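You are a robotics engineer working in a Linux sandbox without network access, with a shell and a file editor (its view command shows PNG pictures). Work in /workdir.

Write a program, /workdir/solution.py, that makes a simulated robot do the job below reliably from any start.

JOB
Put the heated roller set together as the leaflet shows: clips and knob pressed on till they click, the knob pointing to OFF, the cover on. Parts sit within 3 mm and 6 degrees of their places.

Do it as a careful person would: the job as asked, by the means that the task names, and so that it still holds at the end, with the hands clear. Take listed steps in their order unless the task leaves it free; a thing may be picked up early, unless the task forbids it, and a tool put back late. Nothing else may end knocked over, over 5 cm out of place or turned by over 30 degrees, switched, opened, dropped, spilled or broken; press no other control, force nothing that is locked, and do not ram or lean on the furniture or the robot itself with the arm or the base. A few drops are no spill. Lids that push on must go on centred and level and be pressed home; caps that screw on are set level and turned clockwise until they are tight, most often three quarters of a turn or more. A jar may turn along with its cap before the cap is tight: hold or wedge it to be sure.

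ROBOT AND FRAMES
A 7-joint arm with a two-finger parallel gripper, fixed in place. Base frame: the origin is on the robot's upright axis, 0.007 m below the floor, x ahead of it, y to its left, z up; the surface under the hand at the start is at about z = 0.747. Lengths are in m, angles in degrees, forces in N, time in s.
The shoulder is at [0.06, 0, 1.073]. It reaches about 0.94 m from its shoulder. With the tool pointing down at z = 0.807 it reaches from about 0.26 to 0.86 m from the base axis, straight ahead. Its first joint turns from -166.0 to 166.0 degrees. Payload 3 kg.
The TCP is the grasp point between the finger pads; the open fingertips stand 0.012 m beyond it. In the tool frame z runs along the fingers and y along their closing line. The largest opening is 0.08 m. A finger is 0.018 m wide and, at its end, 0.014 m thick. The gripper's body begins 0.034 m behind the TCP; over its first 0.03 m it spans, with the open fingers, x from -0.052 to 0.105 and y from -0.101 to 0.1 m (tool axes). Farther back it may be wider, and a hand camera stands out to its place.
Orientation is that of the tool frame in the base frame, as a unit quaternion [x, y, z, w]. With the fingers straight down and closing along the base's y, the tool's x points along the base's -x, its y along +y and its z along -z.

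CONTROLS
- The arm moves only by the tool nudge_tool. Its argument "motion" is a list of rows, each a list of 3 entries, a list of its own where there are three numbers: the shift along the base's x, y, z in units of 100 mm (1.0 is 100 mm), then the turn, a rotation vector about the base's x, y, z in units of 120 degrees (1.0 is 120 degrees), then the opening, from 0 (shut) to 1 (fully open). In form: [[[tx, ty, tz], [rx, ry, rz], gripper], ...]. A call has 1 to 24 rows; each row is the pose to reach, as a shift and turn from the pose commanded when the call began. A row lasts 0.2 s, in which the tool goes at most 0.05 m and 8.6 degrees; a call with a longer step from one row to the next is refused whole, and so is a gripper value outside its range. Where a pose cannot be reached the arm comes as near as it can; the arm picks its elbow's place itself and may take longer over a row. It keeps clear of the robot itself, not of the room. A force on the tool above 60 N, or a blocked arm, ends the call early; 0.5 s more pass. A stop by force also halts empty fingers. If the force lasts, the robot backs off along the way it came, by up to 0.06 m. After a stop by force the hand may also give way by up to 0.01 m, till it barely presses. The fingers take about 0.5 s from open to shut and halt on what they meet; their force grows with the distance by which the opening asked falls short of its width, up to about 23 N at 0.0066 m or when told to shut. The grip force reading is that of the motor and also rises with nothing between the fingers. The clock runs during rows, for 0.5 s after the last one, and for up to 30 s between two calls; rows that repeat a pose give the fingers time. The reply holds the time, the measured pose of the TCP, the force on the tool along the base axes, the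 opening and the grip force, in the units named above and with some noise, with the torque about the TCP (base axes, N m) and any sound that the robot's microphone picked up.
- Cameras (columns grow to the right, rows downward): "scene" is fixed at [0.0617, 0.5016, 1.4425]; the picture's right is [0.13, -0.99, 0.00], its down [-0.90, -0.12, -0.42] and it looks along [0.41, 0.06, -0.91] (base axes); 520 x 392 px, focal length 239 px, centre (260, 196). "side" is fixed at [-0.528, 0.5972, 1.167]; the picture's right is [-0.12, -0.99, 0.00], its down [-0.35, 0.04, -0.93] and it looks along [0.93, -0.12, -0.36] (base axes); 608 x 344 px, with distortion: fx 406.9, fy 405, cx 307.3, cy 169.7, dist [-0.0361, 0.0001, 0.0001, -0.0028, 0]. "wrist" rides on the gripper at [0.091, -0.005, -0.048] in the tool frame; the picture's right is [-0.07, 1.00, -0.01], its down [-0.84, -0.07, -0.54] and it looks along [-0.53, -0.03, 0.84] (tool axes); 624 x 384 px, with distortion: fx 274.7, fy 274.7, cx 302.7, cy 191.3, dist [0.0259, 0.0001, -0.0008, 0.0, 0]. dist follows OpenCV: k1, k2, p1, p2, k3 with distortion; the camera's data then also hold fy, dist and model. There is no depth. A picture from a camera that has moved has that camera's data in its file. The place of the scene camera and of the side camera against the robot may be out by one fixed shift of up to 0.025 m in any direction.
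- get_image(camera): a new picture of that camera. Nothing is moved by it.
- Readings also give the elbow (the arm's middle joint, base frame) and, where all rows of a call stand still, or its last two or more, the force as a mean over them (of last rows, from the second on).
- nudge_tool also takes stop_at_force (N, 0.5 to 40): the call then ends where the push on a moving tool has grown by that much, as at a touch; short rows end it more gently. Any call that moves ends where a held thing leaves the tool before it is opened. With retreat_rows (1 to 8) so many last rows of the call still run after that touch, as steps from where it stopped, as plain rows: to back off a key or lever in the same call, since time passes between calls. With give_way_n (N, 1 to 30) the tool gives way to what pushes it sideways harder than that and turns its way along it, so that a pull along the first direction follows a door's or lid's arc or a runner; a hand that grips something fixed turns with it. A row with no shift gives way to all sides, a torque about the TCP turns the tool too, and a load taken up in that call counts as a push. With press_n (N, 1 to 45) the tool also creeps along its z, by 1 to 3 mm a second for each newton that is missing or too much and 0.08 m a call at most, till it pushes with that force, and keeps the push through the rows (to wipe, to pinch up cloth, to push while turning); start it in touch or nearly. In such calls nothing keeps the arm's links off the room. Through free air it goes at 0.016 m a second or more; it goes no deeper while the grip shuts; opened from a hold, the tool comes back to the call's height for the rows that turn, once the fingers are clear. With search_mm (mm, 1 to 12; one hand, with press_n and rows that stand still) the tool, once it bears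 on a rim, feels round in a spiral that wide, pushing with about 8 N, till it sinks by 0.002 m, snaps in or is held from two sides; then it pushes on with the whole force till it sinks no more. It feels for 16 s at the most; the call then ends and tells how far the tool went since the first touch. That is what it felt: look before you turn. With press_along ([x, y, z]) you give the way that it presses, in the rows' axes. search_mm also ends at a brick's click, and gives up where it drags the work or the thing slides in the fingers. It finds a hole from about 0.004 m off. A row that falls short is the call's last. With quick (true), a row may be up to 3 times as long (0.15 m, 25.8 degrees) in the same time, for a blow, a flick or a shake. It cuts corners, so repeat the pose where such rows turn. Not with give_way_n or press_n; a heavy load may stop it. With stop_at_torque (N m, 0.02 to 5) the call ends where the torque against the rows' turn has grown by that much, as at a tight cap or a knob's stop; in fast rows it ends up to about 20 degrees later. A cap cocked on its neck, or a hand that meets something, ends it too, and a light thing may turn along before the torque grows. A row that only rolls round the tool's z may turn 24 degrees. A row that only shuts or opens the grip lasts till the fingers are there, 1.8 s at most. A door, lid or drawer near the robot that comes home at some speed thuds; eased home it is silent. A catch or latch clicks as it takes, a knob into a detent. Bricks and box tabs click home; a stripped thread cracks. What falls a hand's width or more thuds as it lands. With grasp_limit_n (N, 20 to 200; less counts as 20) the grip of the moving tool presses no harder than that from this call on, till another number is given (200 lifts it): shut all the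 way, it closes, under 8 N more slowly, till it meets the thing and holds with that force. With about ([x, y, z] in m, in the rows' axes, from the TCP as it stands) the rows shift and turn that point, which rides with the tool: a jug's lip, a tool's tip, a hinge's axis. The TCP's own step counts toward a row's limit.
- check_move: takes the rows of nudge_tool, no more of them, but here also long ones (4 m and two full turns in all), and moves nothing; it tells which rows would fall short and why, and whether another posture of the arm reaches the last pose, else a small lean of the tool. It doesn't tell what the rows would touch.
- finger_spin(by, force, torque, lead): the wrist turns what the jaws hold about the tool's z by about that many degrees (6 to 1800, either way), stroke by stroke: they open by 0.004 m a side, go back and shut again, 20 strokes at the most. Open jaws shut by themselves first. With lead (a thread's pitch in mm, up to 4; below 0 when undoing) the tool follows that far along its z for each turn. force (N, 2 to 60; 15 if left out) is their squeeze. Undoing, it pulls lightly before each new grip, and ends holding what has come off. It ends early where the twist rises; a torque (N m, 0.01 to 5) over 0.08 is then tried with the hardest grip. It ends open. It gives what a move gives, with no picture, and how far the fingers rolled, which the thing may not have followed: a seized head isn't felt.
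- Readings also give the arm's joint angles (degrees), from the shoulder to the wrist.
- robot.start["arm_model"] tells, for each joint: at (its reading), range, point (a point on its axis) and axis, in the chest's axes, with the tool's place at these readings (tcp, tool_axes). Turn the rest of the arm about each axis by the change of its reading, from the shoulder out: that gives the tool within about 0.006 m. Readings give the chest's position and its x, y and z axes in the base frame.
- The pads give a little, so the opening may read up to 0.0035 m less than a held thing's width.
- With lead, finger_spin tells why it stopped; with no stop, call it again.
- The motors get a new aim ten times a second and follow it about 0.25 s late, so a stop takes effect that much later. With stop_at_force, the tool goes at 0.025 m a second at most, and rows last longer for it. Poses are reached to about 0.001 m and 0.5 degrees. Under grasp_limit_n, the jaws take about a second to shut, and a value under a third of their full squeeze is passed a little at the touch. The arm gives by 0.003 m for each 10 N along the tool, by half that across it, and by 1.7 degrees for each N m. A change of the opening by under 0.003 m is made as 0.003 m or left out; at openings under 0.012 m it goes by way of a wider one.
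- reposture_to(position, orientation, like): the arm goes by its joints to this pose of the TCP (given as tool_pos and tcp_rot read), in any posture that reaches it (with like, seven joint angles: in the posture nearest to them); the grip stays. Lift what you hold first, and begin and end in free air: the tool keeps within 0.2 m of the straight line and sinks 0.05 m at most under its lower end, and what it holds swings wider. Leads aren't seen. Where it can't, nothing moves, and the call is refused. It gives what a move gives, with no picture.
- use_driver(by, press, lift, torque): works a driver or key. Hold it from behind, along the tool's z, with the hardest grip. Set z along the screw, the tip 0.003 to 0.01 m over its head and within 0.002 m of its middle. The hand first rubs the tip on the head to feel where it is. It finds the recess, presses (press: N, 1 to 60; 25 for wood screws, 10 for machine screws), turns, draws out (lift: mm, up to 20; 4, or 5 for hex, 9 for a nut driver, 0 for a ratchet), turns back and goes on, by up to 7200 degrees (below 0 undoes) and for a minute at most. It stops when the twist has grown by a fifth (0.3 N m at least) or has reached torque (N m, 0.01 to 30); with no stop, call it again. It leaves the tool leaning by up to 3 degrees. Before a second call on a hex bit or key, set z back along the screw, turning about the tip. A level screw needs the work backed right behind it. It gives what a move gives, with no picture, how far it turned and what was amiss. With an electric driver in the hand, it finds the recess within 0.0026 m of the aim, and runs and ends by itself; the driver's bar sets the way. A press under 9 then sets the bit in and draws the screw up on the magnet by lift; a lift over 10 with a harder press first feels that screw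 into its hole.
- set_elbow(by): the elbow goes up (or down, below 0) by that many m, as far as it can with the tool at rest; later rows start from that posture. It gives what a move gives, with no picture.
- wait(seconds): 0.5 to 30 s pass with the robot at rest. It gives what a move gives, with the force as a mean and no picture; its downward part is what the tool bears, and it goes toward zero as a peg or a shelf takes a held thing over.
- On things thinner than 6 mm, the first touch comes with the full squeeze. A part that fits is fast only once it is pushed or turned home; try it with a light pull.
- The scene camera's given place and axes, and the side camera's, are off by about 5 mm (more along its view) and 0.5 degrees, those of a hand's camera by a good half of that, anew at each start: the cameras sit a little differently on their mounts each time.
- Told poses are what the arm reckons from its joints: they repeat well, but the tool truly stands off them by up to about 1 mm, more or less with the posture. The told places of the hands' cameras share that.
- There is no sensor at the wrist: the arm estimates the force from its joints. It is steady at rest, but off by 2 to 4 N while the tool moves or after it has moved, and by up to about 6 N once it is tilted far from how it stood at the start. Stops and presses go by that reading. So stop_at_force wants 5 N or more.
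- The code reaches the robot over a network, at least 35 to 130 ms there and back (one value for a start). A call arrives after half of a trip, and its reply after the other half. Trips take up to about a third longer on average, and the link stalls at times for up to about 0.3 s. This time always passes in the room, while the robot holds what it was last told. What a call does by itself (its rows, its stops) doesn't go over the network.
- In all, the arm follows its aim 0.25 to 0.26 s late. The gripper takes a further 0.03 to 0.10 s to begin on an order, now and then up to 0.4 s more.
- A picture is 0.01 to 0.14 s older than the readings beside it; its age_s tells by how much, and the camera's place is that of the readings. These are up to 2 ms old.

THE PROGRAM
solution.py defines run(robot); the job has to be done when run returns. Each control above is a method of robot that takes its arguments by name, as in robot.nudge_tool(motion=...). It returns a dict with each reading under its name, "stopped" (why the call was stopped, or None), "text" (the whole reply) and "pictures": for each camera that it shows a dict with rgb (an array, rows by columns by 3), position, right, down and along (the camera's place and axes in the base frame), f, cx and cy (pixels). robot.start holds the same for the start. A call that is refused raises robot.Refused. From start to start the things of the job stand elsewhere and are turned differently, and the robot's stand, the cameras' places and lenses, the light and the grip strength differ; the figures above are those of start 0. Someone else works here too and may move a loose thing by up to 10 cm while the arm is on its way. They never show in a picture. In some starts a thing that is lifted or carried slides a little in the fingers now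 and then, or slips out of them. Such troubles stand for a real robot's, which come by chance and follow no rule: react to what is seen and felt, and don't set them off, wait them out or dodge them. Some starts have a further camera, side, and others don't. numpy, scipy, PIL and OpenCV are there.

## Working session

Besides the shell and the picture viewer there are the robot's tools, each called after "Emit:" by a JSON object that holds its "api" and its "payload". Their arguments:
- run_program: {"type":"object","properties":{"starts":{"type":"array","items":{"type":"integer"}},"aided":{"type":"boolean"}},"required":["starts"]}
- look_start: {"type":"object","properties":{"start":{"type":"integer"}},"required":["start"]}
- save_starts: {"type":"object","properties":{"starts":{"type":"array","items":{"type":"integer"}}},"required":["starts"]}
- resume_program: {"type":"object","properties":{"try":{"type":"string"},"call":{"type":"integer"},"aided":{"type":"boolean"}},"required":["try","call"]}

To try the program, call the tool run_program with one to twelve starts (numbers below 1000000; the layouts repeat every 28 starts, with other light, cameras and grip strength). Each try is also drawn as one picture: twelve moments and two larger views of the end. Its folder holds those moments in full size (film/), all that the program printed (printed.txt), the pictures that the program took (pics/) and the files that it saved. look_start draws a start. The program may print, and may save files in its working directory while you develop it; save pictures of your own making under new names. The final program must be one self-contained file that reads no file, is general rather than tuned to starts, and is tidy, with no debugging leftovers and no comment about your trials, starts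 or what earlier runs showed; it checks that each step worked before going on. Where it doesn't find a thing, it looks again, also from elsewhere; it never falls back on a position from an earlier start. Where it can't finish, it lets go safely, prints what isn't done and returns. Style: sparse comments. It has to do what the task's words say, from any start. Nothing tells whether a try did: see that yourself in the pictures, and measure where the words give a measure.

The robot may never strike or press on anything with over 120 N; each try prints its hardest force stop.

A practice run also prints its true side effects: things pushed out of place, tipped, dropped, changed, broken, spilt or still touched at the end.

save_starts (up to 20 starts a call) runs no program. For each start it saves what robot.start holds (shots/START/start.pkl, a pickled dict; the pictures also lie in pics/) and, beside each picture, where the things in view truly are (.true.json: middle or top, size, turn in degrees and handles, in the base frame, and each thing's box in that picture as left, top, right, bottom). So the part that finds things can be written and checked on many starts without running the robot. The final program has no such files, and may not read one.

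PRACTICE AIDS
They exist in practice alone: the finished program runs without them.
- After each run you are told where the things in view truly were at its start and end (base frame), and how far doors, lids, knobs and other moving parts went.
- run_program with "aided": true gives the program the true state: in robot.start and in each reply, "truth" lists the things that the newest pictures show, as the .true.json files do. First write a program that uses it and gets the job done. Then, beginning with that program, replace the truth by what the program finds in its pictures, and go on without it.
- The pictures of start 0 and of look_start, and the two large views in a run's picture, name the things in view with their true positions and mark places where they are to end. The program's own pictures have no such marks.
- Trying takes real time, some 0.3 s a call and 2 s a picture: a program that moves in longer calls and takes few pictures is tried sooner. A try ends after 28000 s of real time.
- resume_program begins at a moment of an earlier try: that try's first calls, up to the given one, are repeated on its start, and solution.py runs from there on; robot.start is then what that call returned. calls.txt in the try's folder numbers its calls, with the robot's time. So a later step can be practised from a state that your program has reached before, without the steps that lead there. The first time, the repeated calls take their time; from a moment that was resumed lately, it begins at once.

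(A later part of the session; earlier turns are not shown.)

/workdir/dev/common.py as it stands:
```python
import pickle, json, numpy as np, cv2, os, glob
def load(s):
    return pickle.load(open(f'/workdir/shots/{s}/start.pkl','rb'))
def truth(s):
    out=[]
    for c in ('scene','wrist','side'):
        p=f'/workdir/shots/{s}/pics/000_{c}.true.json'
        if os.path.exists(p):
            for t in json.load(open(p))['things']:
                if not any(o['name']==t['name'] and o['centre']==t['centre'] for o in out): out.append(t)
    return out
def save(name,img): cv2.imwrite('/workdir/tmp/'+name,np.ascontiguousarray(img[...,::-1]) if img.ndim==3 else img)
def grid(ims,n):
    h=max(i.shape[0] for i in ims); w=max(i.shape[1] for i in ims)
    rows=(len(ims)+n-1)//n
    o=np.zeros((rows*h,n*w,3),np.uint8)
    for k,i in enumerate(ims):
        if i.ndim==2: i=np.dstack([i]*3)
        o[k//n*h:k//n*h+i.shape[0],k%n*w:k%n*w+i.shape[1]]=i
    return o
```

View /workdir/tmp/lay.png

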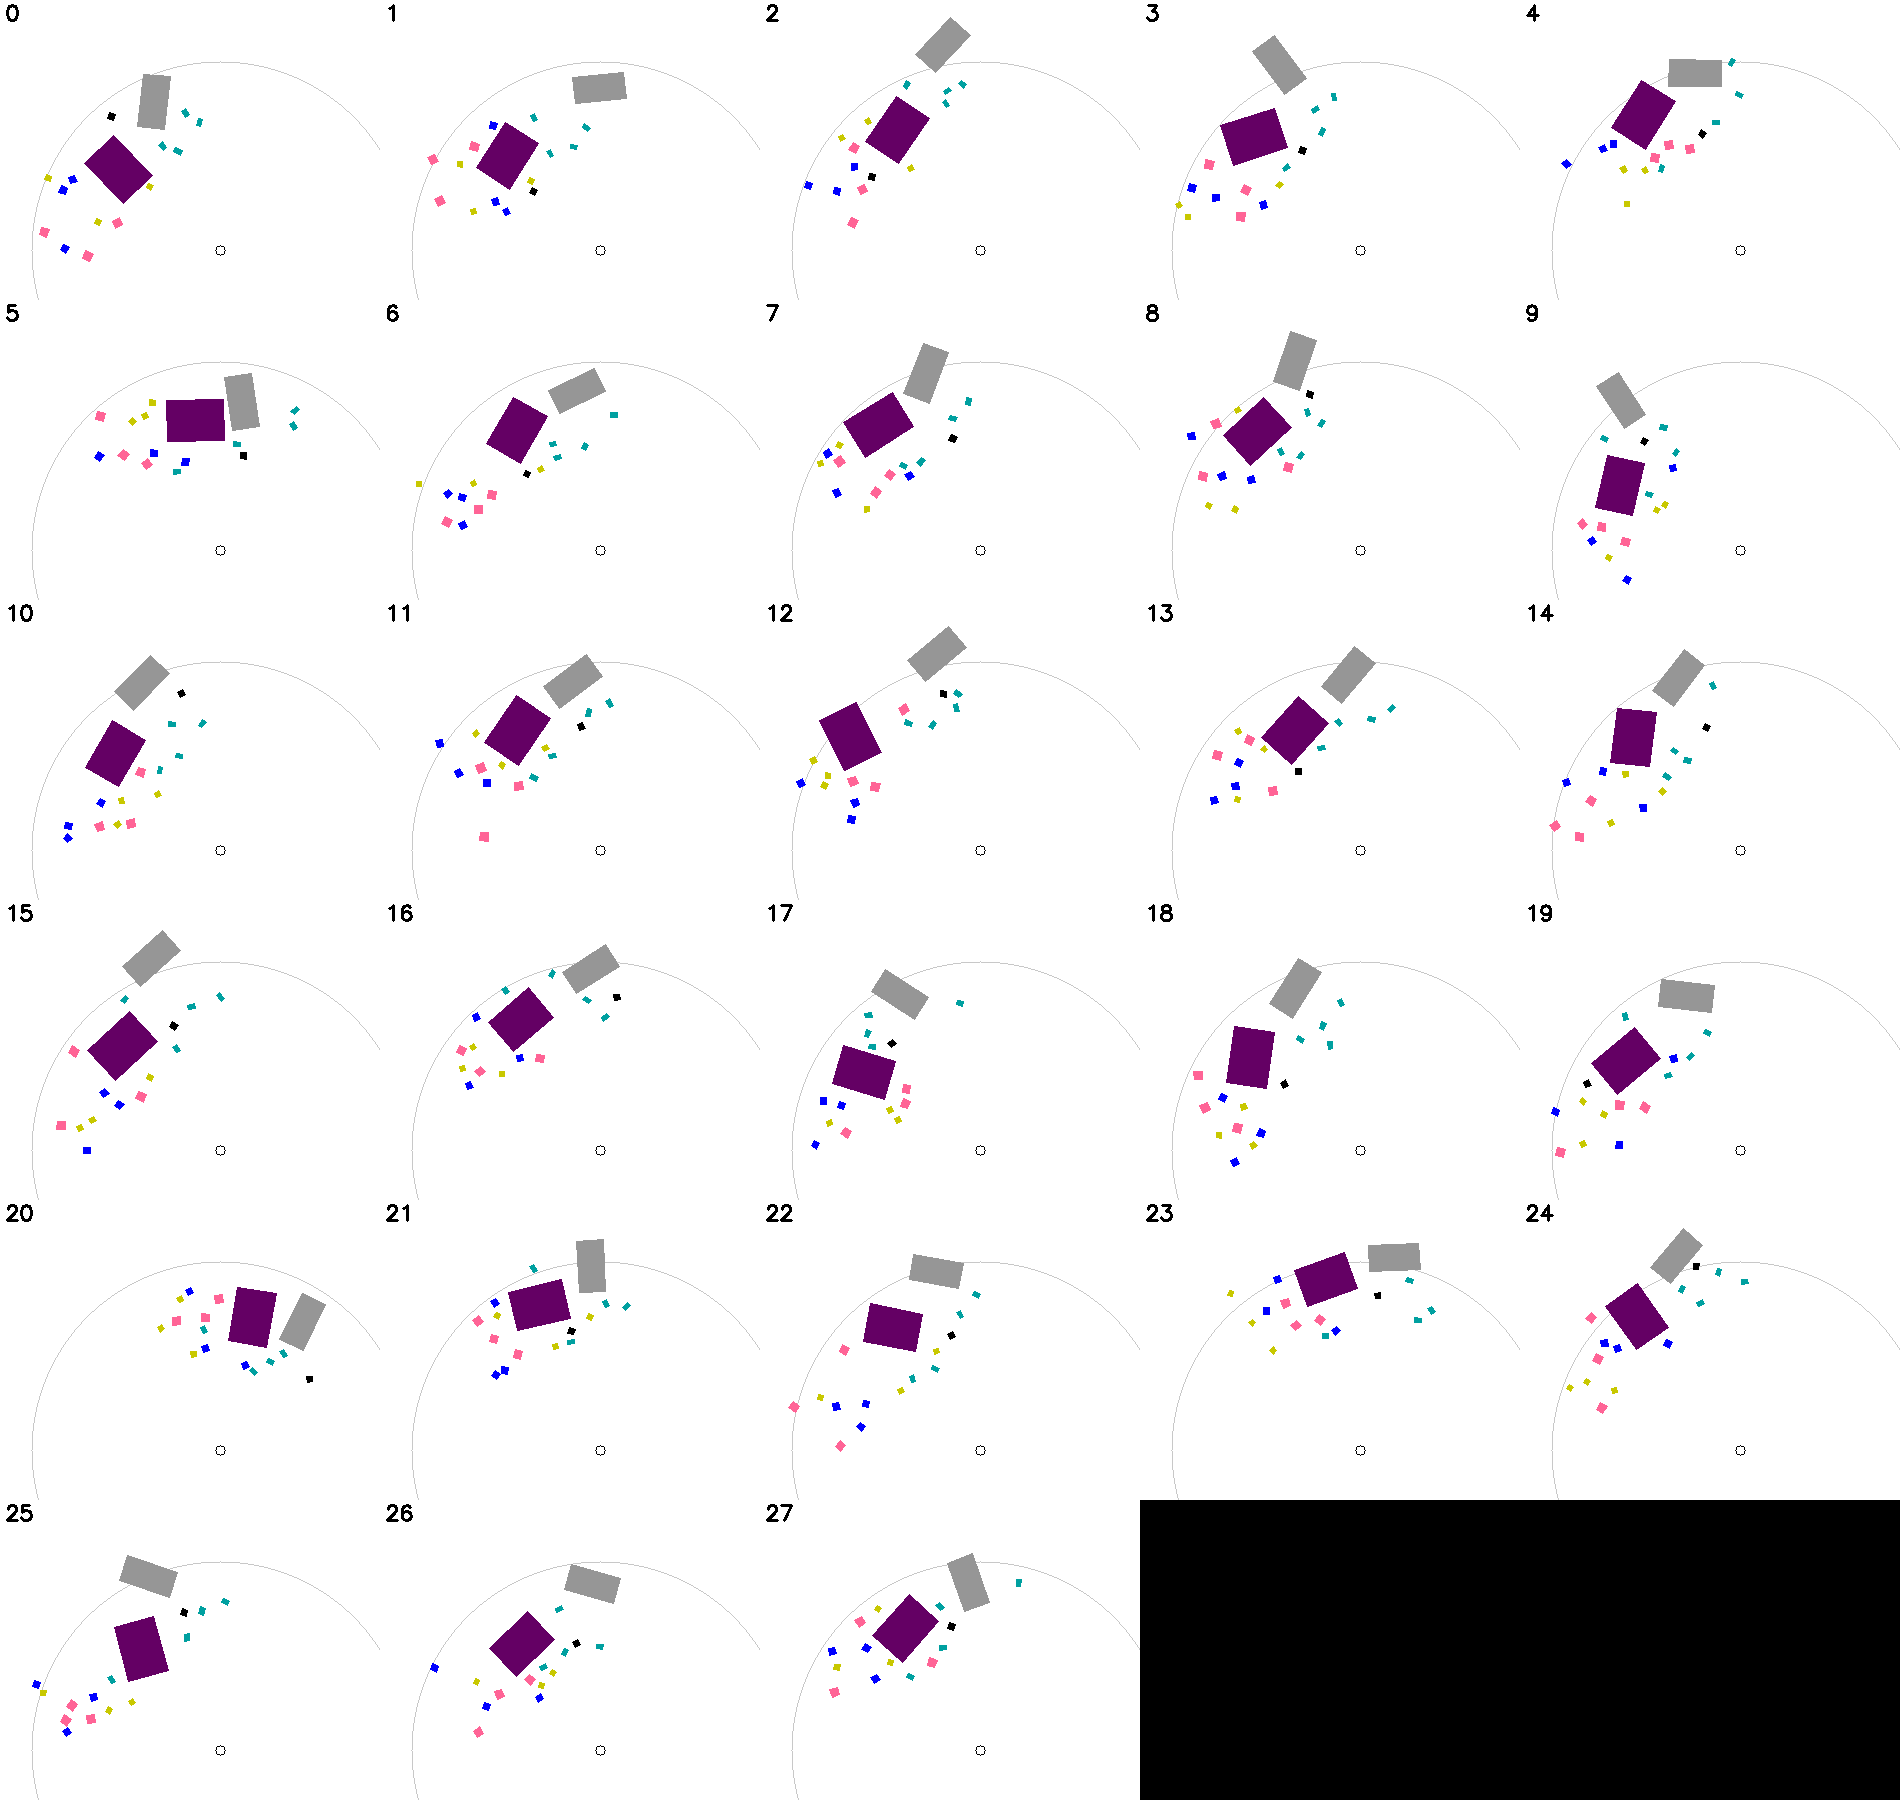

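```bash
cd /workdir/dev; python3 -c "
from common import *
d=load(1)
p=d['pictures']['scene']
save('a.png',cv2.resize(p['rgb'][10:200,230:440],None,fx=5,fy=5,interpolation=cv2.INTER_CUBIC))
def ray(p,u,v): return p['along']+p['right']*(u-p['cx'])/p['f']+p['down']*(v-p['cy'])/p['f']
for uv in ((261,169),(378,148)):
    r=ray(p,*uv); print(p['position']+r*(0.738-p['position'][2])/r[2])
A=[p['position']+ray(p,*uv)*(0.738-p['position'][2])/ray(p,*uv)[2] for uv in ((261,169),(378,148))]
e=A[1]-A[0]; print(np.linalg.norm(e)); e/=np.linalg.norm(e)
for a,uv in zip(A,((253,57),(413,31))):
    r=ray(p,*uv); t=(a-p['position'])@e/(r@e); print(p['position']+r*t)
"
```

```text
[0.51454561 0.66847737 0.738     ]
[0.81598709 0.33508543 0.738     ]
0.44946318226425586
[0.58186911 0.72934896 1.04433414]
[0.94247798 0.44945413 1.01345638]
```

View /workdir/tmp/a.png

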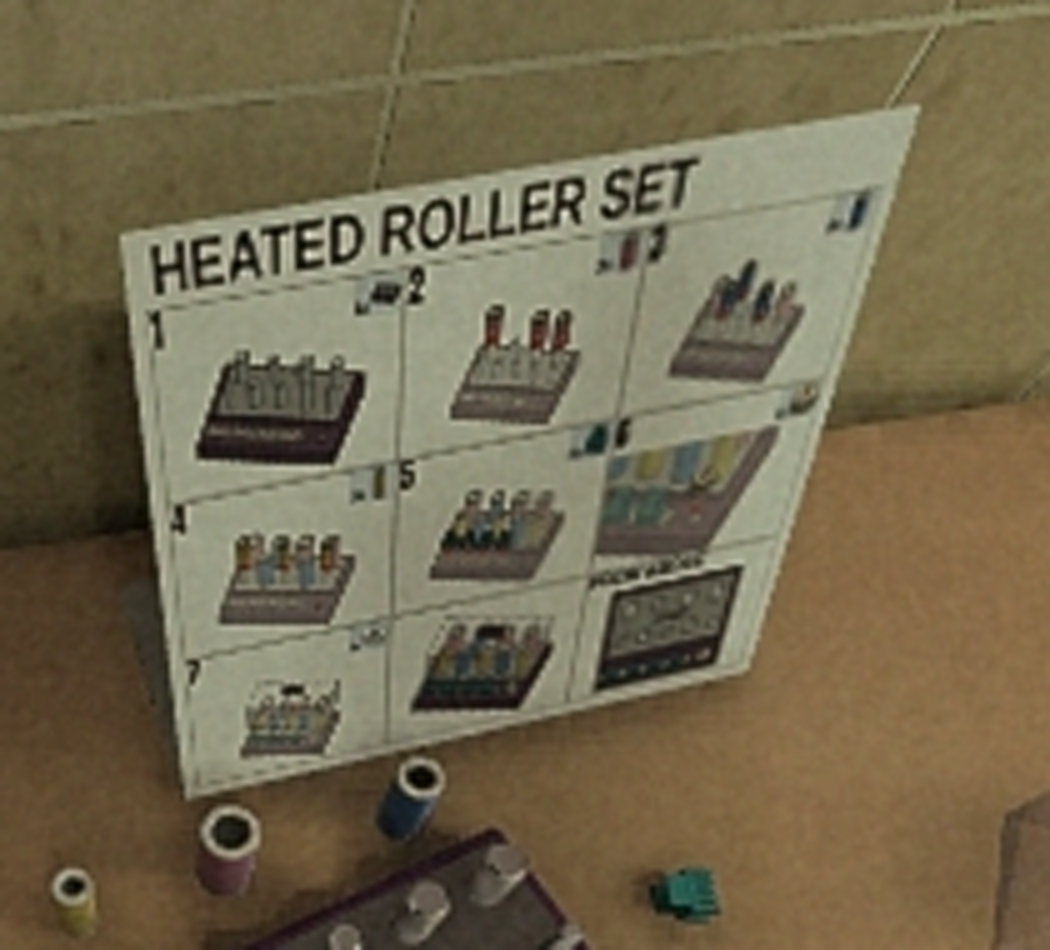

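```bash
cd /workdir; cat > dev/xlib.py <<'E'
import numpy as np, cv2, pickle, json
from scipy.spatial.transform import Rotation as Rot
Z=np.array([0,0,1.])
def unit(v): v=np.asarray(v,float); return v/np.linalg.norm(v)
def Rz(a): return Rot.from_euler('z',a,degrees=True).as_matrix()
def Ry(a): return Rot.from_euler('y',a,degrees=True).as_matrix()
DOWN=np.diag([-1.,1,-1])
def down(yaw,pitch=0): return Rz(yaw)@Ry(-pitch)@DOWN
class Arm:
    def __init__(s,robot):
        s.r=robot; s.last=robot.start
        s.p=np.array(s.last['tool_pos']); s.R=Rot.from_quat(s.last['tcp_rot']).as_matrix(); s.g=min(1,s.last['finger_gap']/.08)
        w=robot.start['pictures'].get('wrist') or robot.get_image(camera='wrist')['pictures']['wrist']
        s.cp=s.R.T@(w['position']-s.p); s.cR=s.R.T@np.array([w['right'],w['down'],w['along']]).T
        s.log=[]
    def move(s,p=None,R=None,g=None,step=.045,hold=0,**kw):
        p=s.p if p is None else np.array(p,float); R=s.R if R is None else R; g=s.g if g is None else g
        while True:
            d=p-s.p; rv=Rot.from_matrix(R@s.R.T).as_rotvec(degrees=True)
            n=max(1,int(np.ceil(max(np.linalg.norm(d)/step,np.linalg.norm(rv)/8))))
            m=min(n,24-hold)
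            rows=[[list(d*k/n*10),list(rv*k/n/120),g] for k in range(1,m+1)]
            rows+=[rows[-1]]*hold
            s.last=s.r.nudge_tool(motion=rows,**kw)
            s.p=s.p+d*m/n; s.R=Rot.from_rotvec(rv*m/n,degrees=True).as_matrix()@s.R
            if s.last['stopped']: print('STOP',s.last['text']); s.sync(); return s.last
            if m==n: return s.last
    def sync(s):
        s.p=np.array(s.last['tool_pos']); s.R=Rot.from_quat(s.last['tcp_rot']).as_matrix()
    def view(s,target,yaw,elev,dist,g=None):
        a=Rz(yaw)@np.array([np.cos(np.radians(elev)),0,-np.sin(np.radians(elev))])
        R=down(yaw,58-elev)
        c=np.array(target)-a*dist
        s.move(c-R@s.cp,R,g)
    def shot(s,name,cam='wrist'):
        r=s.r.get_image(camera=cam); s.log.append((name,r)); return r
    def dump(s): pickle.dump(s.log,open('log.pkl','wb'))
E
cat > dev/x1.py <<'E'
def run(robot):
    a=Arm(robot)
    print(robot.start['truth'])
    L=np.array([0.715,0.545,0.885])
    r=a.move(a.p+[0,0,.02]); print(r.keys(), r['text'], list(r['pictures']))
    a.view(L-[0,0,.02],42,25,.33); r=a.shot('leaf'); print(r['text'])
    e=np.array([.67,-.74,0]); u=np.array([.3,.27,.91])
    for i,j in ((-1,1),(1,1),(1,0),(-1,0)):
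        a.view(L+e*i*.1+u*(j*.08-.06),42,25+10*(1-j),.2); a.shot('leaf')
        print(a.last['tool_pos'],a.p)
    a.view(L+e*.1+u*(-.12),42,40,.19); a.shot('leaf')
    a.move([.45,.4,1.0],down(42))
    B=[.428,.421,.77]
    a.view(B,57,88,.25); a.shot('base')
    a.view(B,57,60,.25); a.shot('base')
    a.view(B,57,35,.25); a.shot('base')
    a.move([.45,.3,1.0],down(42))
    a.dump()
E
cat dev/xlib.py dev/x1.py > solution.py
```

```text
(no output)
```

Emit:
{"api": "run_program", "payload": {"starts": [1], "aided": true}}

```text
start 1: the program ran to its end; ended at 21 s after 21 calls; force stops 0; side effects: none; picture: runs/004_start1/film.png
truly, at the start (base frame, m): plum roller base middle [0.428, 0.421, 0.776], turned -33.0 degrees; pink set roller middle [0.412, 0.759, 0.768], turned 25.0 degrees; blue set roller middle [0.174, 0.425, 0.768], turned -64.0 degrees; pink set roller middle [0.469, 0.571, 0.768], turned -16.0 degrees; pink set roller middle [0.222, 0.727, 0.768], turned 117.0 degrees; yellow set roller middle [0.175, 0.574, 0.768], turned 102.0 degrees; blue set roller middle [0.564, 0.486, 0.768], turned -16.0 degrees; yellow set roller middle [0.314, 0.314, 0.768], turned 152.0 degrees; blue set roller middle [0.219, 0.476, 0.768], turned -164.0 degrees; yellow set roller middle [0.389, 0.636, 0.768], turned 178.0 degrees; clear roller cover middle [0.736, 0.002, 0.786], turned -85.0 degrees; teal claw clip middle [0.438, 0.226, 0.748], turned -148.0 degrees; teal claw clip middle [0.556, 0.063, 0.748], turned -129.0 degrees; teal claw clip middle [0.468, 0.119, 0.748], turned -100.0 degrees; teal claw clip middle [0.602, 0.301, 0.748], turned -152.0 degrees; cream heat knob middle [0.267, 0.302, 0.746], turned -120.0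 degrees
truly, at the end (base frame, m): plum roller base middle [0.428, 0.421, 0.776], turned -33.0 degrees; pink set roller middle [0.412, 0.759, 0.768], turned 25.0 degrees; blue set roller middle [0.174, 0.425, 0.768], turned -64.0 degrees; pink set roller middle [0.469, 0.571, 0.768], turned -16.0 degrees; pink set roller middle [0.222, 0.727, 0.768], turned 117.0 degrees; yellow set roller middle [0.175, 0.574, 0.768], turned 102.0 degrees; blue set roller middle [0.564, 0.486, 0.768], turned -16.0 degrees; yellow set roller middle [0.314, 0.314, 0.768], turned 152.0 degrees; blue set roller middle [0.219, 0.476, 0.768], turned -164.0 degrees; yellow set roller middle [0.389, 0.636, 0.768], turned 178.0 degrees; clear roller cover middle [0.736, 0.002, 0.786], turned -85.0 degrees; teal claw clip middle [0.438, 0.226, 0.748], turned -148.0 degrees; teal claw clip middle [0.556, 0.063, 0.748], turned -129.0 degrees; teal claw clip middle [0.468, 0.119, 0.748], turned -100.0 degrees; teal claw clip middle [0.602, 0.301, 0.748], turned -152.0 degrees; cream heat knob middle [0.267, 0.302, 0.746], turned -120.0 degrees
5, 0.574, 0.768], 'size': [0.024, 0.024, 0.059], 'yaw': 102.0, 'tilt': 0, 'foot_top_z': [0.738, 0.797]}, {'name': 'blue set roller', 'centre': [0.564, 0.486, 0.768], 'size': [0.029, 0.029, 0.059], 'yaw': -16.0, 'tilt': 0, 'foot_top_z': [0.738, 0.797]}, {'name': 'yellow set roller', 'centre': [0.314, 0.314, 0.768], 'size': [0.024, 0.024, 0.059], 'yaw': 152.0, 'tilt': 0, 'foot_top_z': [0.738, 0.797]}, {'name': 'blue set roller', 'centre': [0.219, 0.476, 0.768], 'size': [0.029, 0.029, 0.059], 'yaw': -164.0, 'tilt': 0, 'foot_top_z': [0.738, 0.797]}, {'name': 'yellow set roller', 'centre': [0.389, 0.636, 0.768], 'size': [0.024, 0.024, 0.059], 'yaw': 178.0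, 'tilt': 0, 'foot_top_z': [0.738, 0.797]}, {'name': 'clear roller cover', 'centre': [0.736, 0.002, 0.786], 'size': [0.233, 0.119, 0.095], 'yaw': -85.0, 'tilt': 0, 'foot_top_z': [0.738, 0.833]}, {'name': 'teal claw clip', 'centre': [0.438, 0.226, 0.748], 'size': [0.031, 0.02, 0.032], 'yaw': -148.0, 'tilt': 90, 'foot_top_z': [0.738, 0.758]}, {'name': 'teal claw clip', 'centre': [0.556, 0.063, 0.748], 'size': [0.031, 0.02, 0.032], 'yaw': -129.0, 'tilt': 90, 'foot_top_z': [0.738, 0.758]}, {'name': 'teal claw clip', 'centre': [0.468, 0.119, 0.748], 'size': [0.031, 0.02, 0.032], 'yaw': -100.0, 'tilt': 90, 'foot_top_z': [0.738, 0.758]}, {'name': 'teal claw clip', 'centre': [0.602, 0.301, 0.748], 'size': [0.031, 0.02, 0.032], 'yaw': -152.0, 'tilt': 90, 'foot_top_z': [0.738, 0.758]}, {'name': 'cream heat knob', 'centre': [0.267, 0.302, 0.746], 'size': [0.027, 0.027, 0.015], 'yaw': -120.0, 'tilt': 0, 'foot_top_z': [0.738, 0.754]}]
dict_keys(['stopped', 'text', 'time', 'tool_pos', 'tcp_rot', 'force', 'torque', 'finger_gap', 'finger_force', 'joint angles', 'elbow', "joints allow a turn about the tool's z of", 'chest position', 'chest axes', 'truth', 'pictures']) time: 1.3
tool_pos: [0.4822, 0.2662, 1.0915]
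tcp_rot: [0.001, 1.0, 0.001, 0.0]
force: [-0.3, 2.1, -0.5]
torque: [-0.33, -0.02, -0.19]
finger_gap: 0.0801
finger_force: 0.0
joint angles: [31.6, -9.2, 0.6, 126.1, 0.2, 63.1, 32.2]
elbow: [0.086, 0.0169, 1.3981]
joints allow a turn about the tool's z of: [90.0, -240.0]
chest position: [-0.0002, -0.0003, 1.0731]
chest axes: [[1.0, 0.0, 0.0], [0.0, 1.0, 0.0], [0.0, 0.0, 1.0]] []
taken
[0.5919, 0.5732, 0.9916] [0.59264206 0.57301367 0.99112801]
[0.7265, 0.4245, 0.9914] [0.72664206 0.42501367 0.99112801]
[0.7146, 0.4137, 0.9305] [0.7148918  0.41444338 0.93088091]
[0.5809, 0.5623, 0.9313] [0.5808918  0.56244338 0.93088091]
```

```bash
cd /workdir; ls -R runs/004_start1; cat runs/004_start1/calls.txt | cut -c1-200; cd dev; python3 -c "
from common import *
L=pickle.load(open('../runs/004_start1/log.pkl','rb'))
ims=[r['pictures']['wrist']['rgb'][::-1,::-1] for n,r in L]
up=lambda i:cv2.resize(i,None,fx=1.5,fy=1.5,interpolation=cv2.INTER_CUBIC)
save('a.png',grid([up(i) for i in ims[:6]],2))
up=lambda i:cv2.resize(i[40:340,100:520],None,fx=2.3,fy=2.3,interpolation=cv2.INTER_CUBIC)
save('b.png',grid([up(i) for i in ims[6:]],2))
print(L[0][1].keys())
"
```

```text
runs/004_start1:
calls.txt
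film
film.png
log.pkl
pics
printed.txt
solution.py

runs/004_start1/film:
00_0s.png
01_0s.png
02_5s.png
03_5s.png
04_5s.png
05_12s.png
06_12s.png
07_17s.png
08_17s.png
09_17s.png
10_21s.png
11_21s.png

runs/004_start1/pics:
000_scene.json
000_scene.png
000_side.json
000_side.png
000_wrist.json
000_wrist.png
003_wrist.json
003_wrist.png
005_wrist.json
005_wrist.png
008_wrist.json
008_wrist.png
010_wrist.json
010_wrist.png
012_wrist.json
012_wrist.png
015_wrist.json
015_wrist.png
018_wrist.json
018_wrist.png
021_wrist.json
021_wrist.png
023_wrist.json
023_wrist.png
1 1.3 s nudge_tool
2 3.4 s nudge_tool
3 3.5 s get_image
4 4.9 s nudge_tool
5 5.0 s get_image
6 6.7 s nudge_tool
7 6.8 s get_image
8 8.0 s nudge_tool
9 8.2 s get_image
10 9.8 s nudge_tool
11 9.9 s get_image
12 11.6 s nudge_tool
13 11.7 s get_image
14 13.8 s nudge_tool
15 15.4 s nudge_tool
16 15.6 s get_image
17 17.0 s nudge_tool
18 17.1 s get_image
19 18.8 s nudge_tool
20 18.9 s get_image
21 20.7 s nudge_tool
dict_keys(['stopped', 'text', 'taken', 'truth', 'pictures'])
```

View /workdir/tmp/a.png

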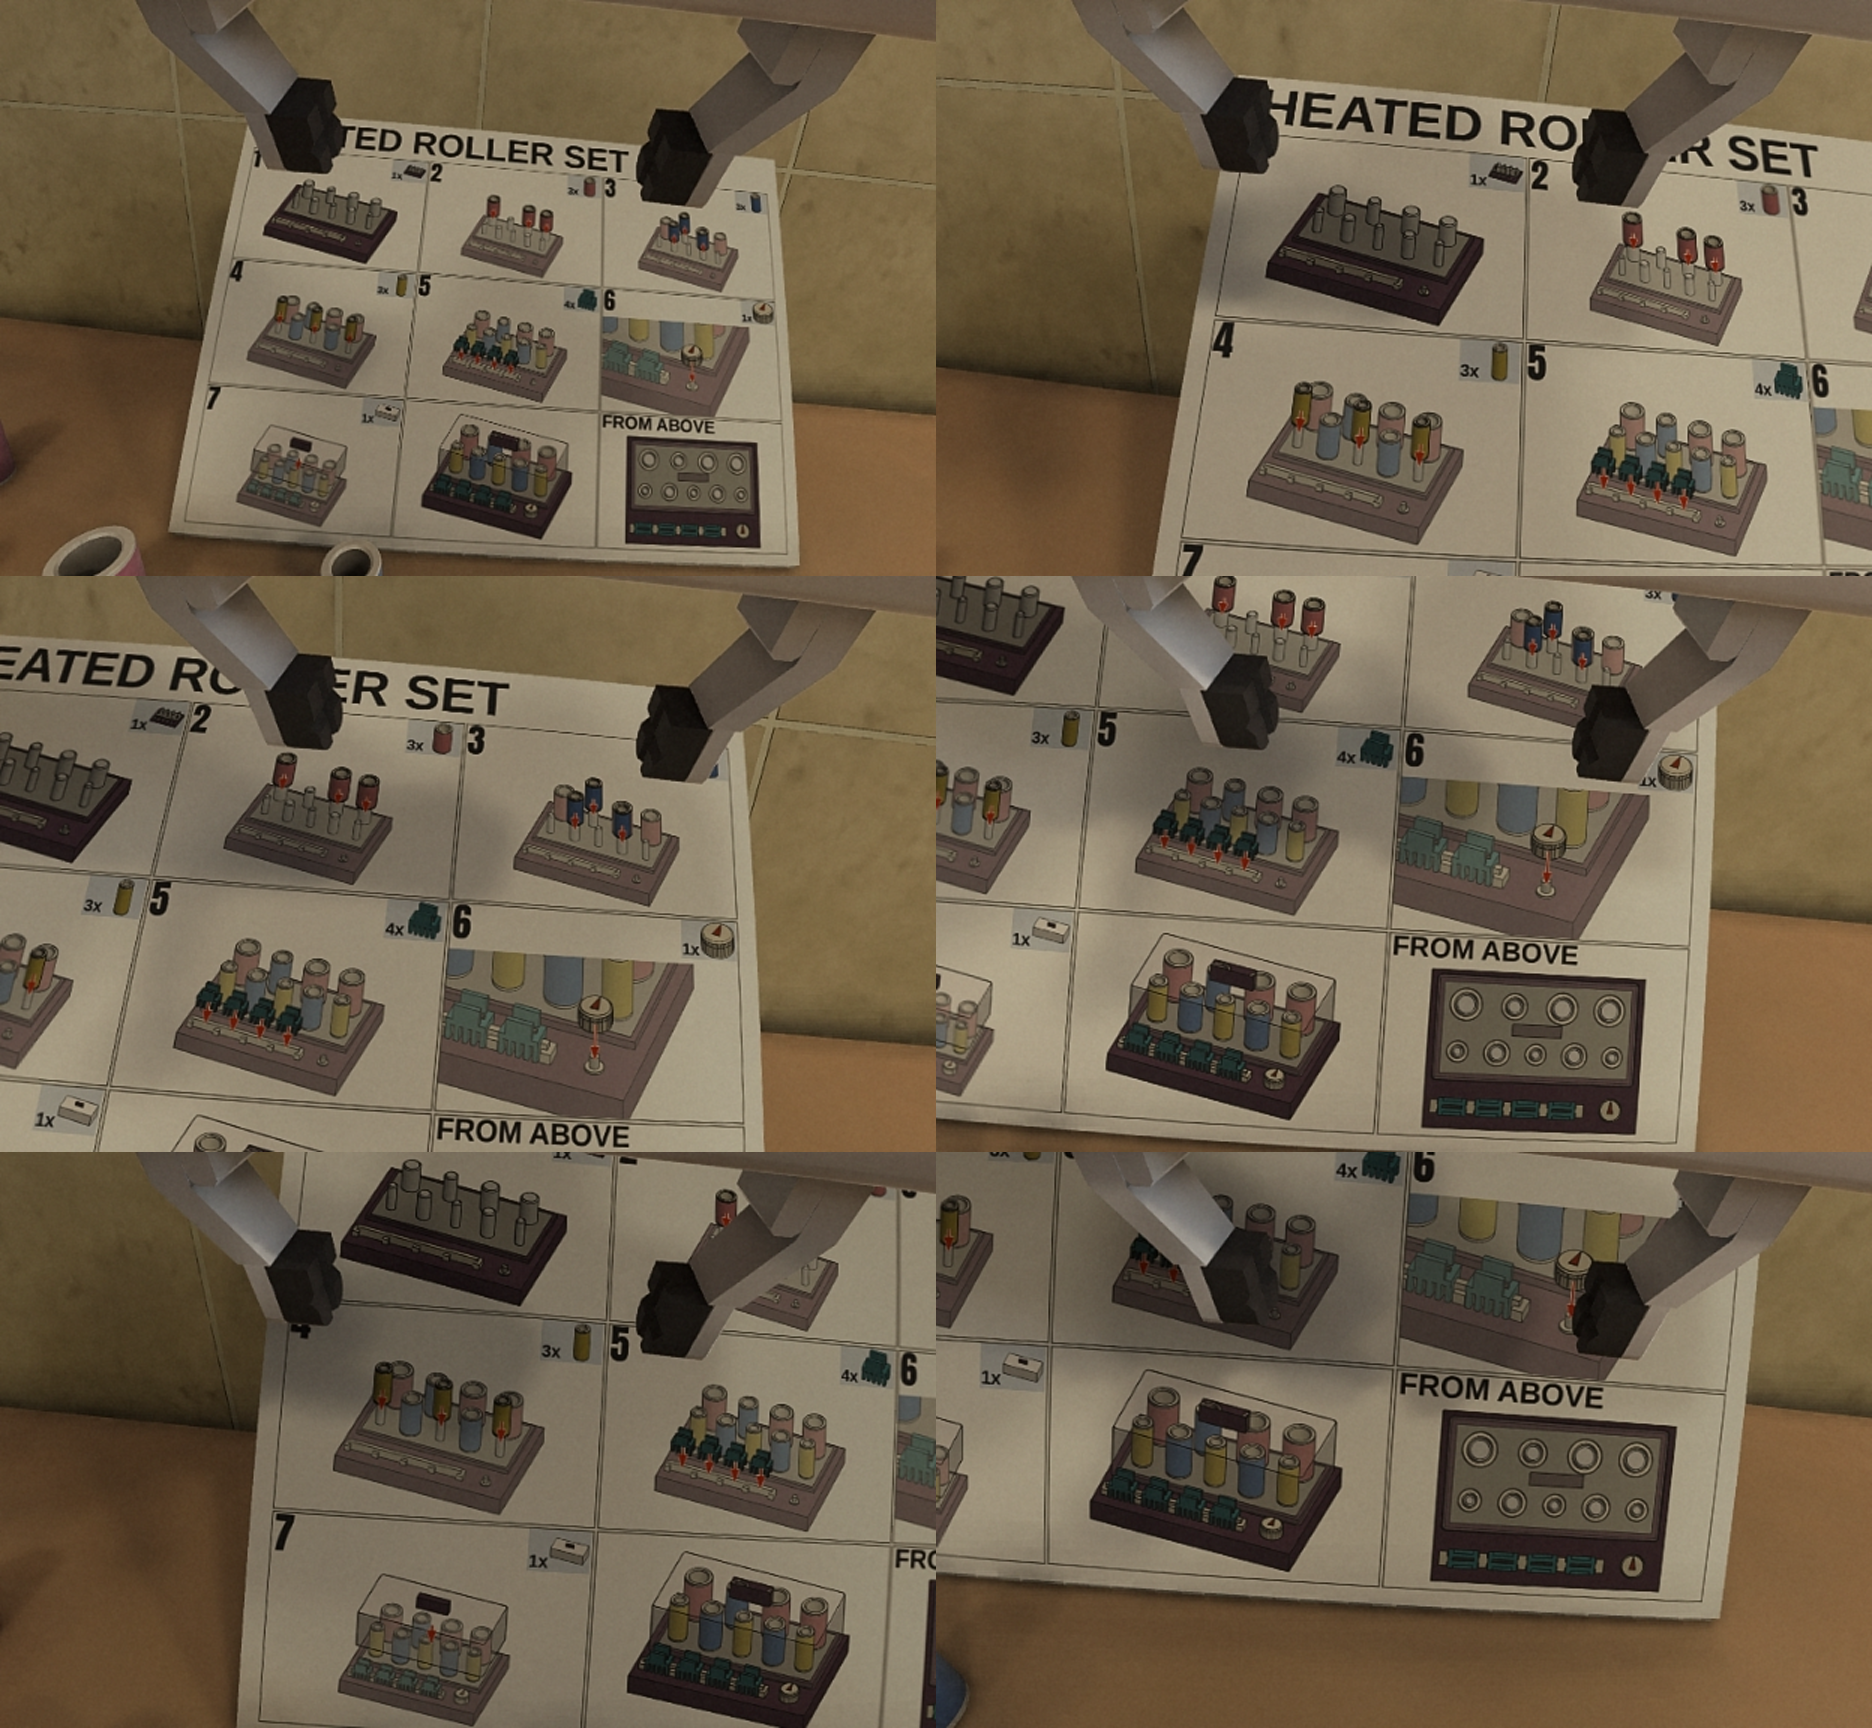

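View /workdir/tmp/b.png

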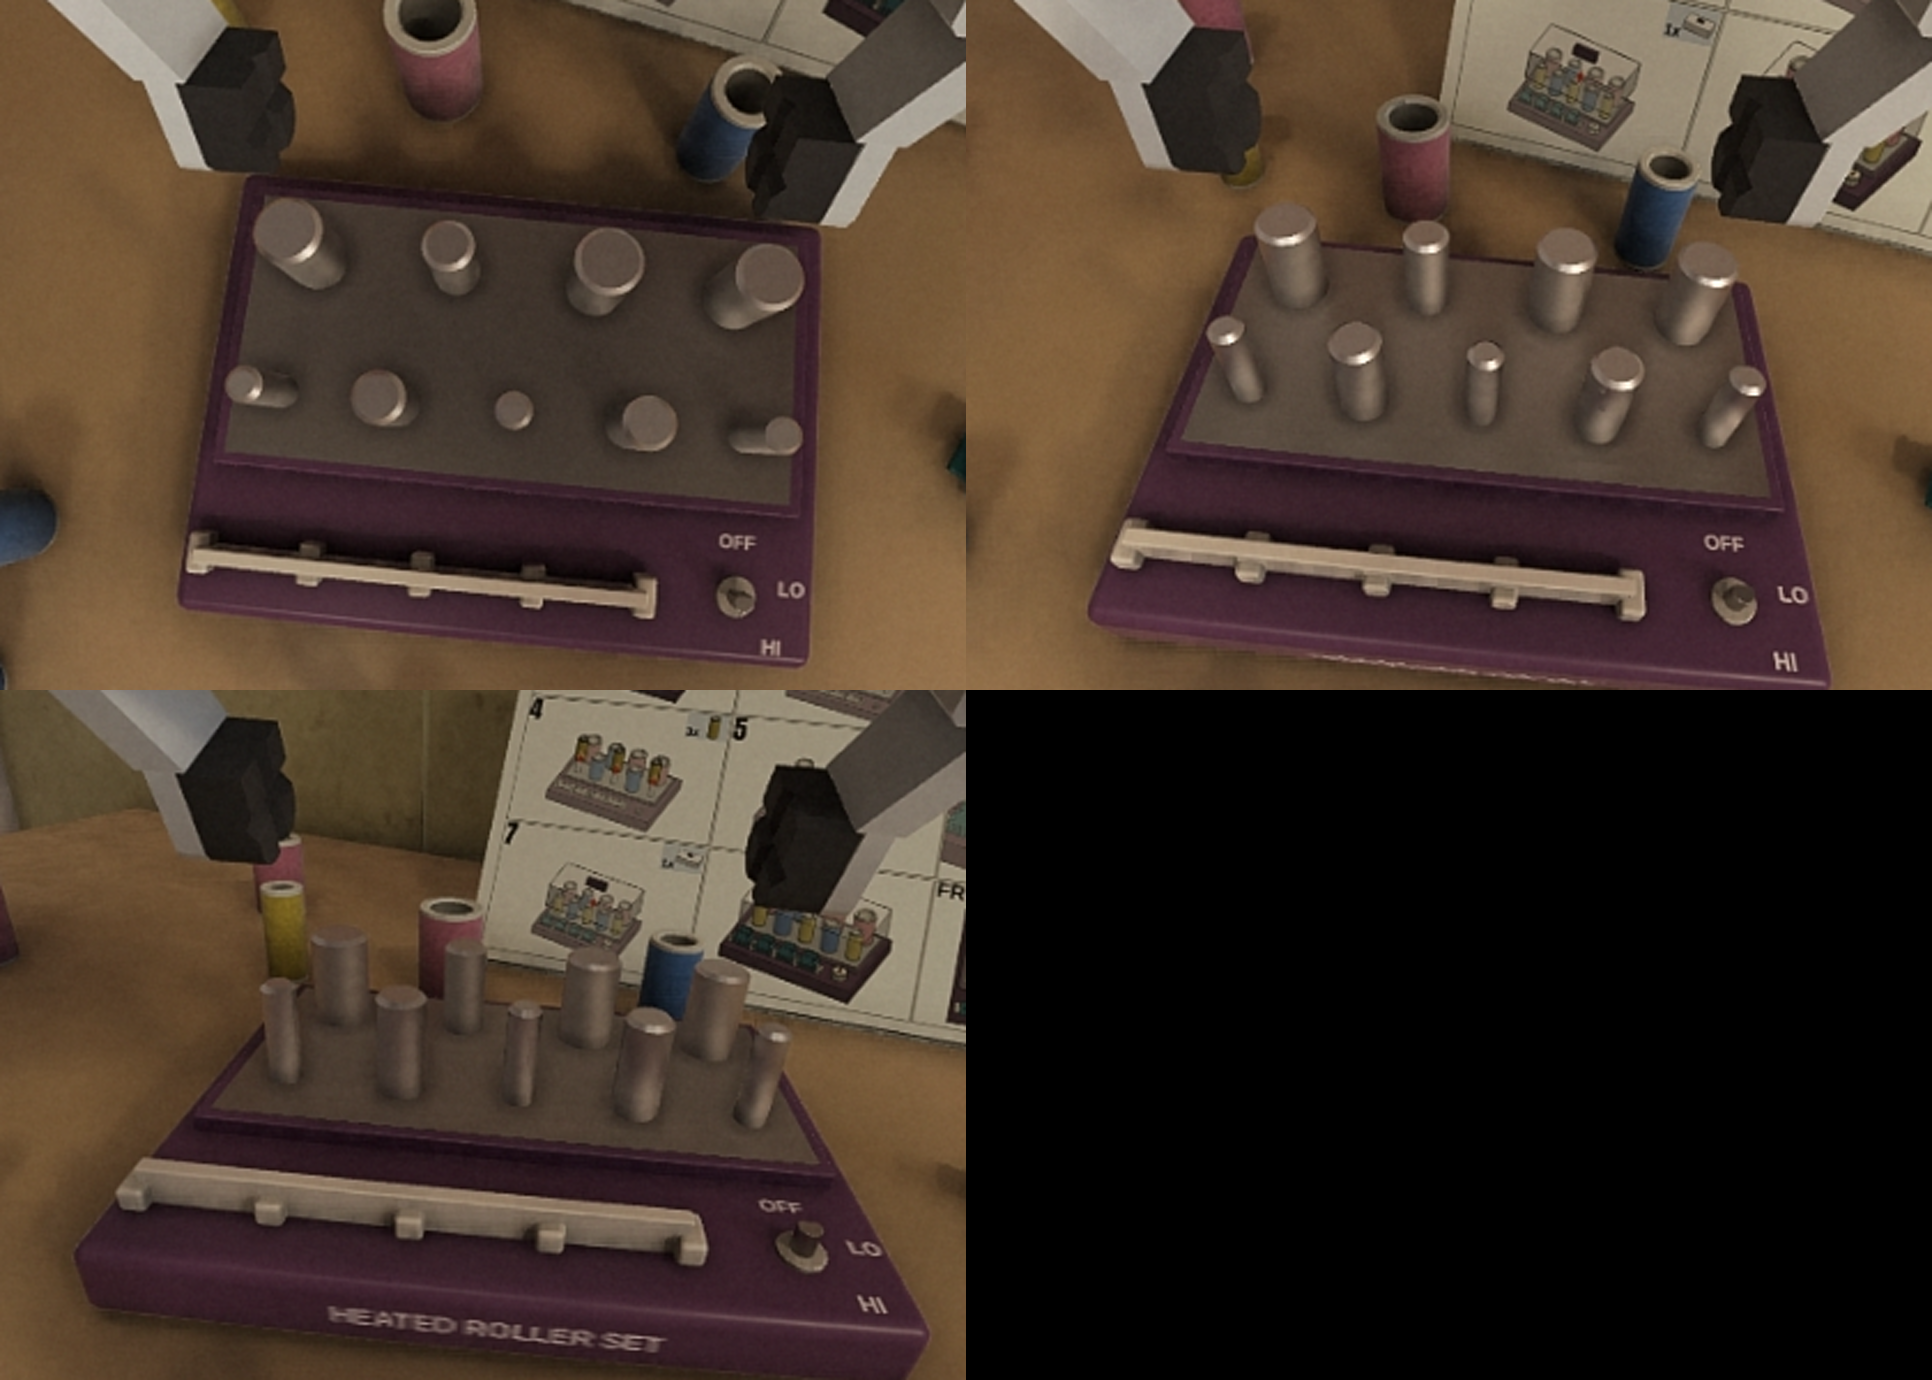

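View /workdir/runs/004_start1/film.png

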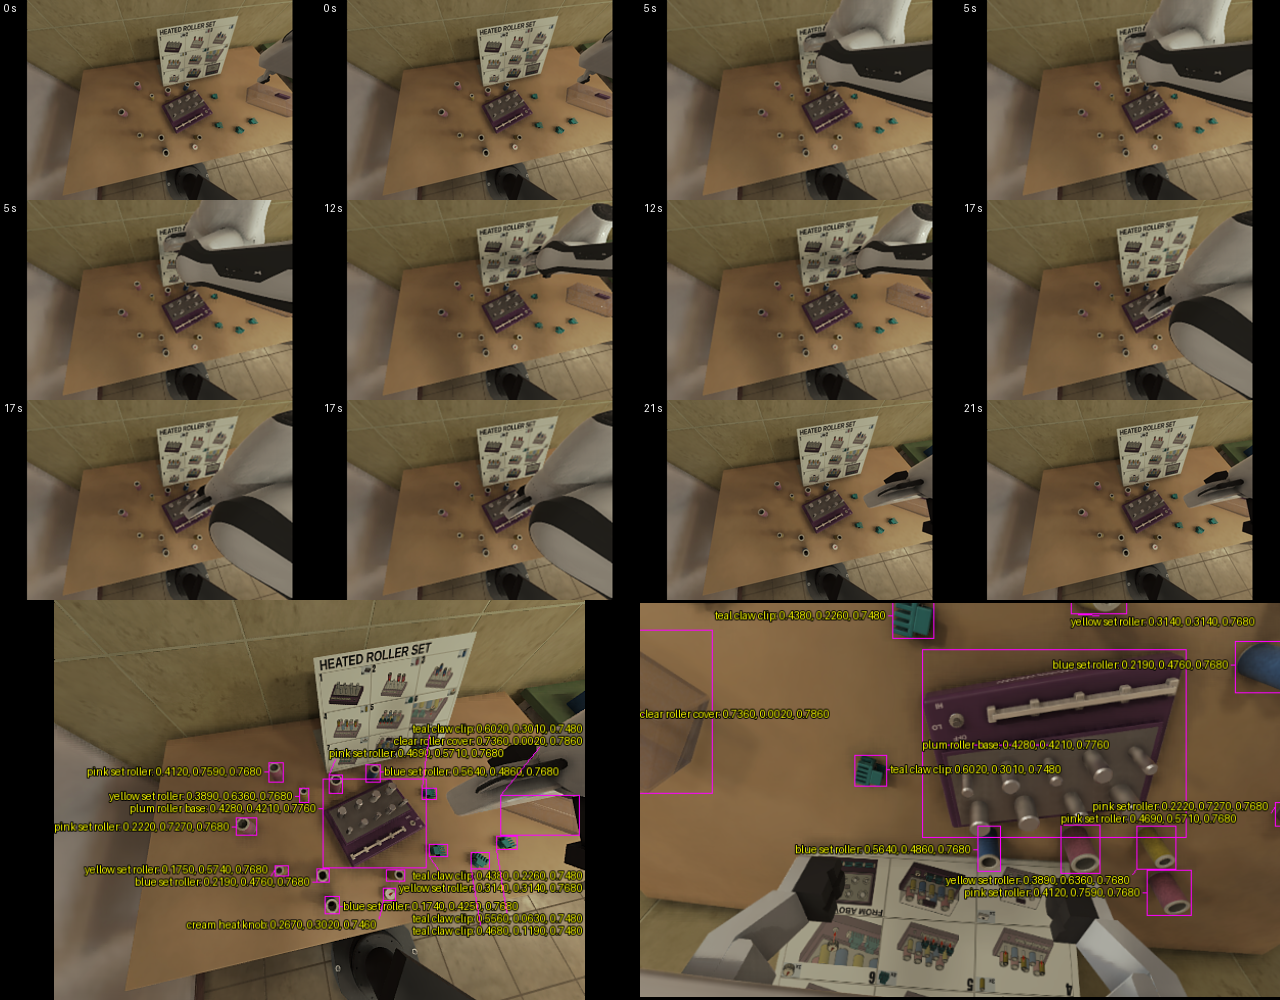

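```bash
cd /workdir/dev; cat > leafchk.py <<'E'
from common import *
import sys
L=pickle.load(open('../runs/004_start1/log.pkl','rb'))
im=L[0][1]['pictures']['wrist']['rgb'][::-1,::-1].copy()
src=np.float32([[247,120],[774,159],[799,566],[169,531]])/1.5
W,H=450,324
ref=cv2.warpPerspective(im,cv2.getPerspectiveTransform(src,np.float32([[0,0],[W,0],[W,H],[0,H]])),(W,H),flags=cv2.INTER_CUBIC)
p=load(1)['pictures']['scene']['rgb']
src=np.float32([[120,236],[920,103],[750,670],[187,799]])/5+[230-.4,10-.4]
ref2=cv2.warpPerspective(p,cv2.getPerspectiveTransform(np.float32(src),np.float32([[0,0],[W,0],[W,H],[0,H]])),(W,H),flags=cv2.INTER_CUBIC)
sift=cv2.AffineFeature_create(cv2.SIFT_create(),3)
g=lambda i:cv2.cvtColor(i,cv2.COLOR_RGB2GRAY)
k0,d0=sift.detectAndCompute(g(ref2),None)
s1=cv2.SIFT_create(contrastThreshold=.02)
out=[];res={}
for s in range(40):
    best=None
    for c,p in load(s)['pictures'].items():
        if c=='wrist': continue
        im=cv2.resize(p['rgb'],None,fx=2,fy=2,interpolation=cv2.INTER_CUBIC)
        k,d=s1.detectAndCompute(g(im),None)
        m=cv2.BFMatcher().match(d,d0); m=sorted(m,key=lambda a:a.distance)[:80]
        Hm,inl=cv2.findHomography(np.float32([k[a.queryIdx].pt for a in m]),np.float32([k0[a.trainIdx].pt for a in m]),cv2.RANSAC,6,maxIters=20000)
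        if Hm is not None and (best is None or inl.sum()>best[0]): best=(inl.sum(),cv2.warpPerspective(im,Hm,(W,H)),c,Hm)
    o=cv2.resize(best[1],None,fx=.68,fy=.68); o=np.clip(o*(215/np.percentile(o.reshape(-1,3),75,axis=0)),0,255).astype(np.uint8); cv2.putText(o,str(s),(270,18),0,.6,(255,0,0),2); out.append(o); res[s]=(best[0],best[2],best[3])
save('a.png',grid(out,6)); pickle.dump(res,open('leafH.pkl','wb'))
E
python3 leafchk.py
cd /workdir; cat > dev/x1.py <<'E'
def run(robot):
    a=Arm(robot)
    C=np.array([0.556,0.063,0.748])
    for yaw in (-39,6,51,96,141):
        print(yaw,a.last.get("joints allow a turn about the tool's z of"))
    a.move(C+[0,0,.15],down(0))
    for yaw in (51,6,-39,-84,-129):
        a.move(C+[0,0,.04]+Rz(yaw)@[0.03,0,0],down(yaw)); a.shot('clip')
        print(yaw,a.last["joints allow a turn about the tool's z of"],a.last['joint angles'])
        a.move(C+[0,0,.04],down(yaw,35)); a.move(C+[0,0,.014],down(yaw,35)); a.shot('clip'); a.move(C+[0,0,.04],down(yaw,35))
    a.move(C+[0,0,.07],down(-39))
    a.view(C,-39,90,.1); a.shot('clip')
    a.move(C+[0,0,.2],down(0))
    V=np.array([0.736,0.002,0.8])
    a.view(V,5,88,.2); a.shot('cover')
    a.view(V,5,50,.22); a.shot('cover')
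    a.view(V,5,25,.24); a.shot('cover')
    a.move(C+[0,0,.25],down(0))
    a.view(V,-85,55,.25); a.shot('cover')
    K=np.array([0.267,0.302,0.746])
    a.move(K+[0,0,.2],down(45))
    a.view(K,45,90,.14); a.shot('knob')
    a.move(K+[0,0,.2],down(100))
    a.move(K+[0,0,.07],down(100)); a.shot('knob')
    a.move(K+[0,0,.2],down(57))
    B=np.array([.428,.421,.77])
    S=B+Rz(-33)@[.096,-.06,0]
    a.view(S,57,90,.11); a.shot('shaft')
    a.view(S,57,60,.11); a.shot('shaft')
    a.view(S,57,35,.12); a.shot('shaft')
    a.view(S,57,60,.13)
    S=B+Rz(-33)@[.0,-.06,0]
    a.view(S,57,90,.11); a.shot('rail')
    a.view(S,57,60,.11); a.shot('rail')
    a.view(S,57,60,.18)
    a.view(S,147,60,.18)
    S=B+Rz(-33)@[.07,-.06,0]
    a.view(S,147,50,.16); a.shot('rail')
    a.move([.45,.3,1.0],down(42))
    a.dump()
E
cat dev/xlib.py dev/x1.py > solution.py
```

```text
/workdir/dev/leafchk.py:25: RuntimeWarning: divide by zero encountered in divide
  o=cv2.resize(best[1],None,fx=.68,fy=.68); o=np.clip(o*(215/np.percentile(o.reshape(-1,3),75,axis=0)),0,255).astype(np.uint8); cv2.putText(o,str(s),(270,18),0,.6,(255,0,0),2); out.append(o); res[s]=(best[0],best[2],best[3])
/workdir/dev/leafchk.py:25: RuntimeWarning: invalid value encountered in multiply
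  o=cv2.resize(best[1],None,fx=.68,fy=.68); o=np.clip(o*(215/np.percentile(o.reshape(-1,3),75,axis=0)),0,255).astype(np.uint8); cv2.putText(o,str(s),(270,18),0,.6,(255,0,0),2); out.append(o); res[s]=(best[0],best[2],best[3])
/workdir/dev/leafchk.py:25: RuntimeWarning: invalid value encountered in cast
  o=cv2.resize(best[1],None,fx=.68,fy=.68); o=np.clip(o*(215/np.percentile(o.reshape(-1,3),75,axis=0)),0,255).astype(np.uint8); cv2.putText(o,str(s),(270,18),0,.6,(255,0,0),2); out.append(o); res[s]=(best[0],best[2],best[3])
```

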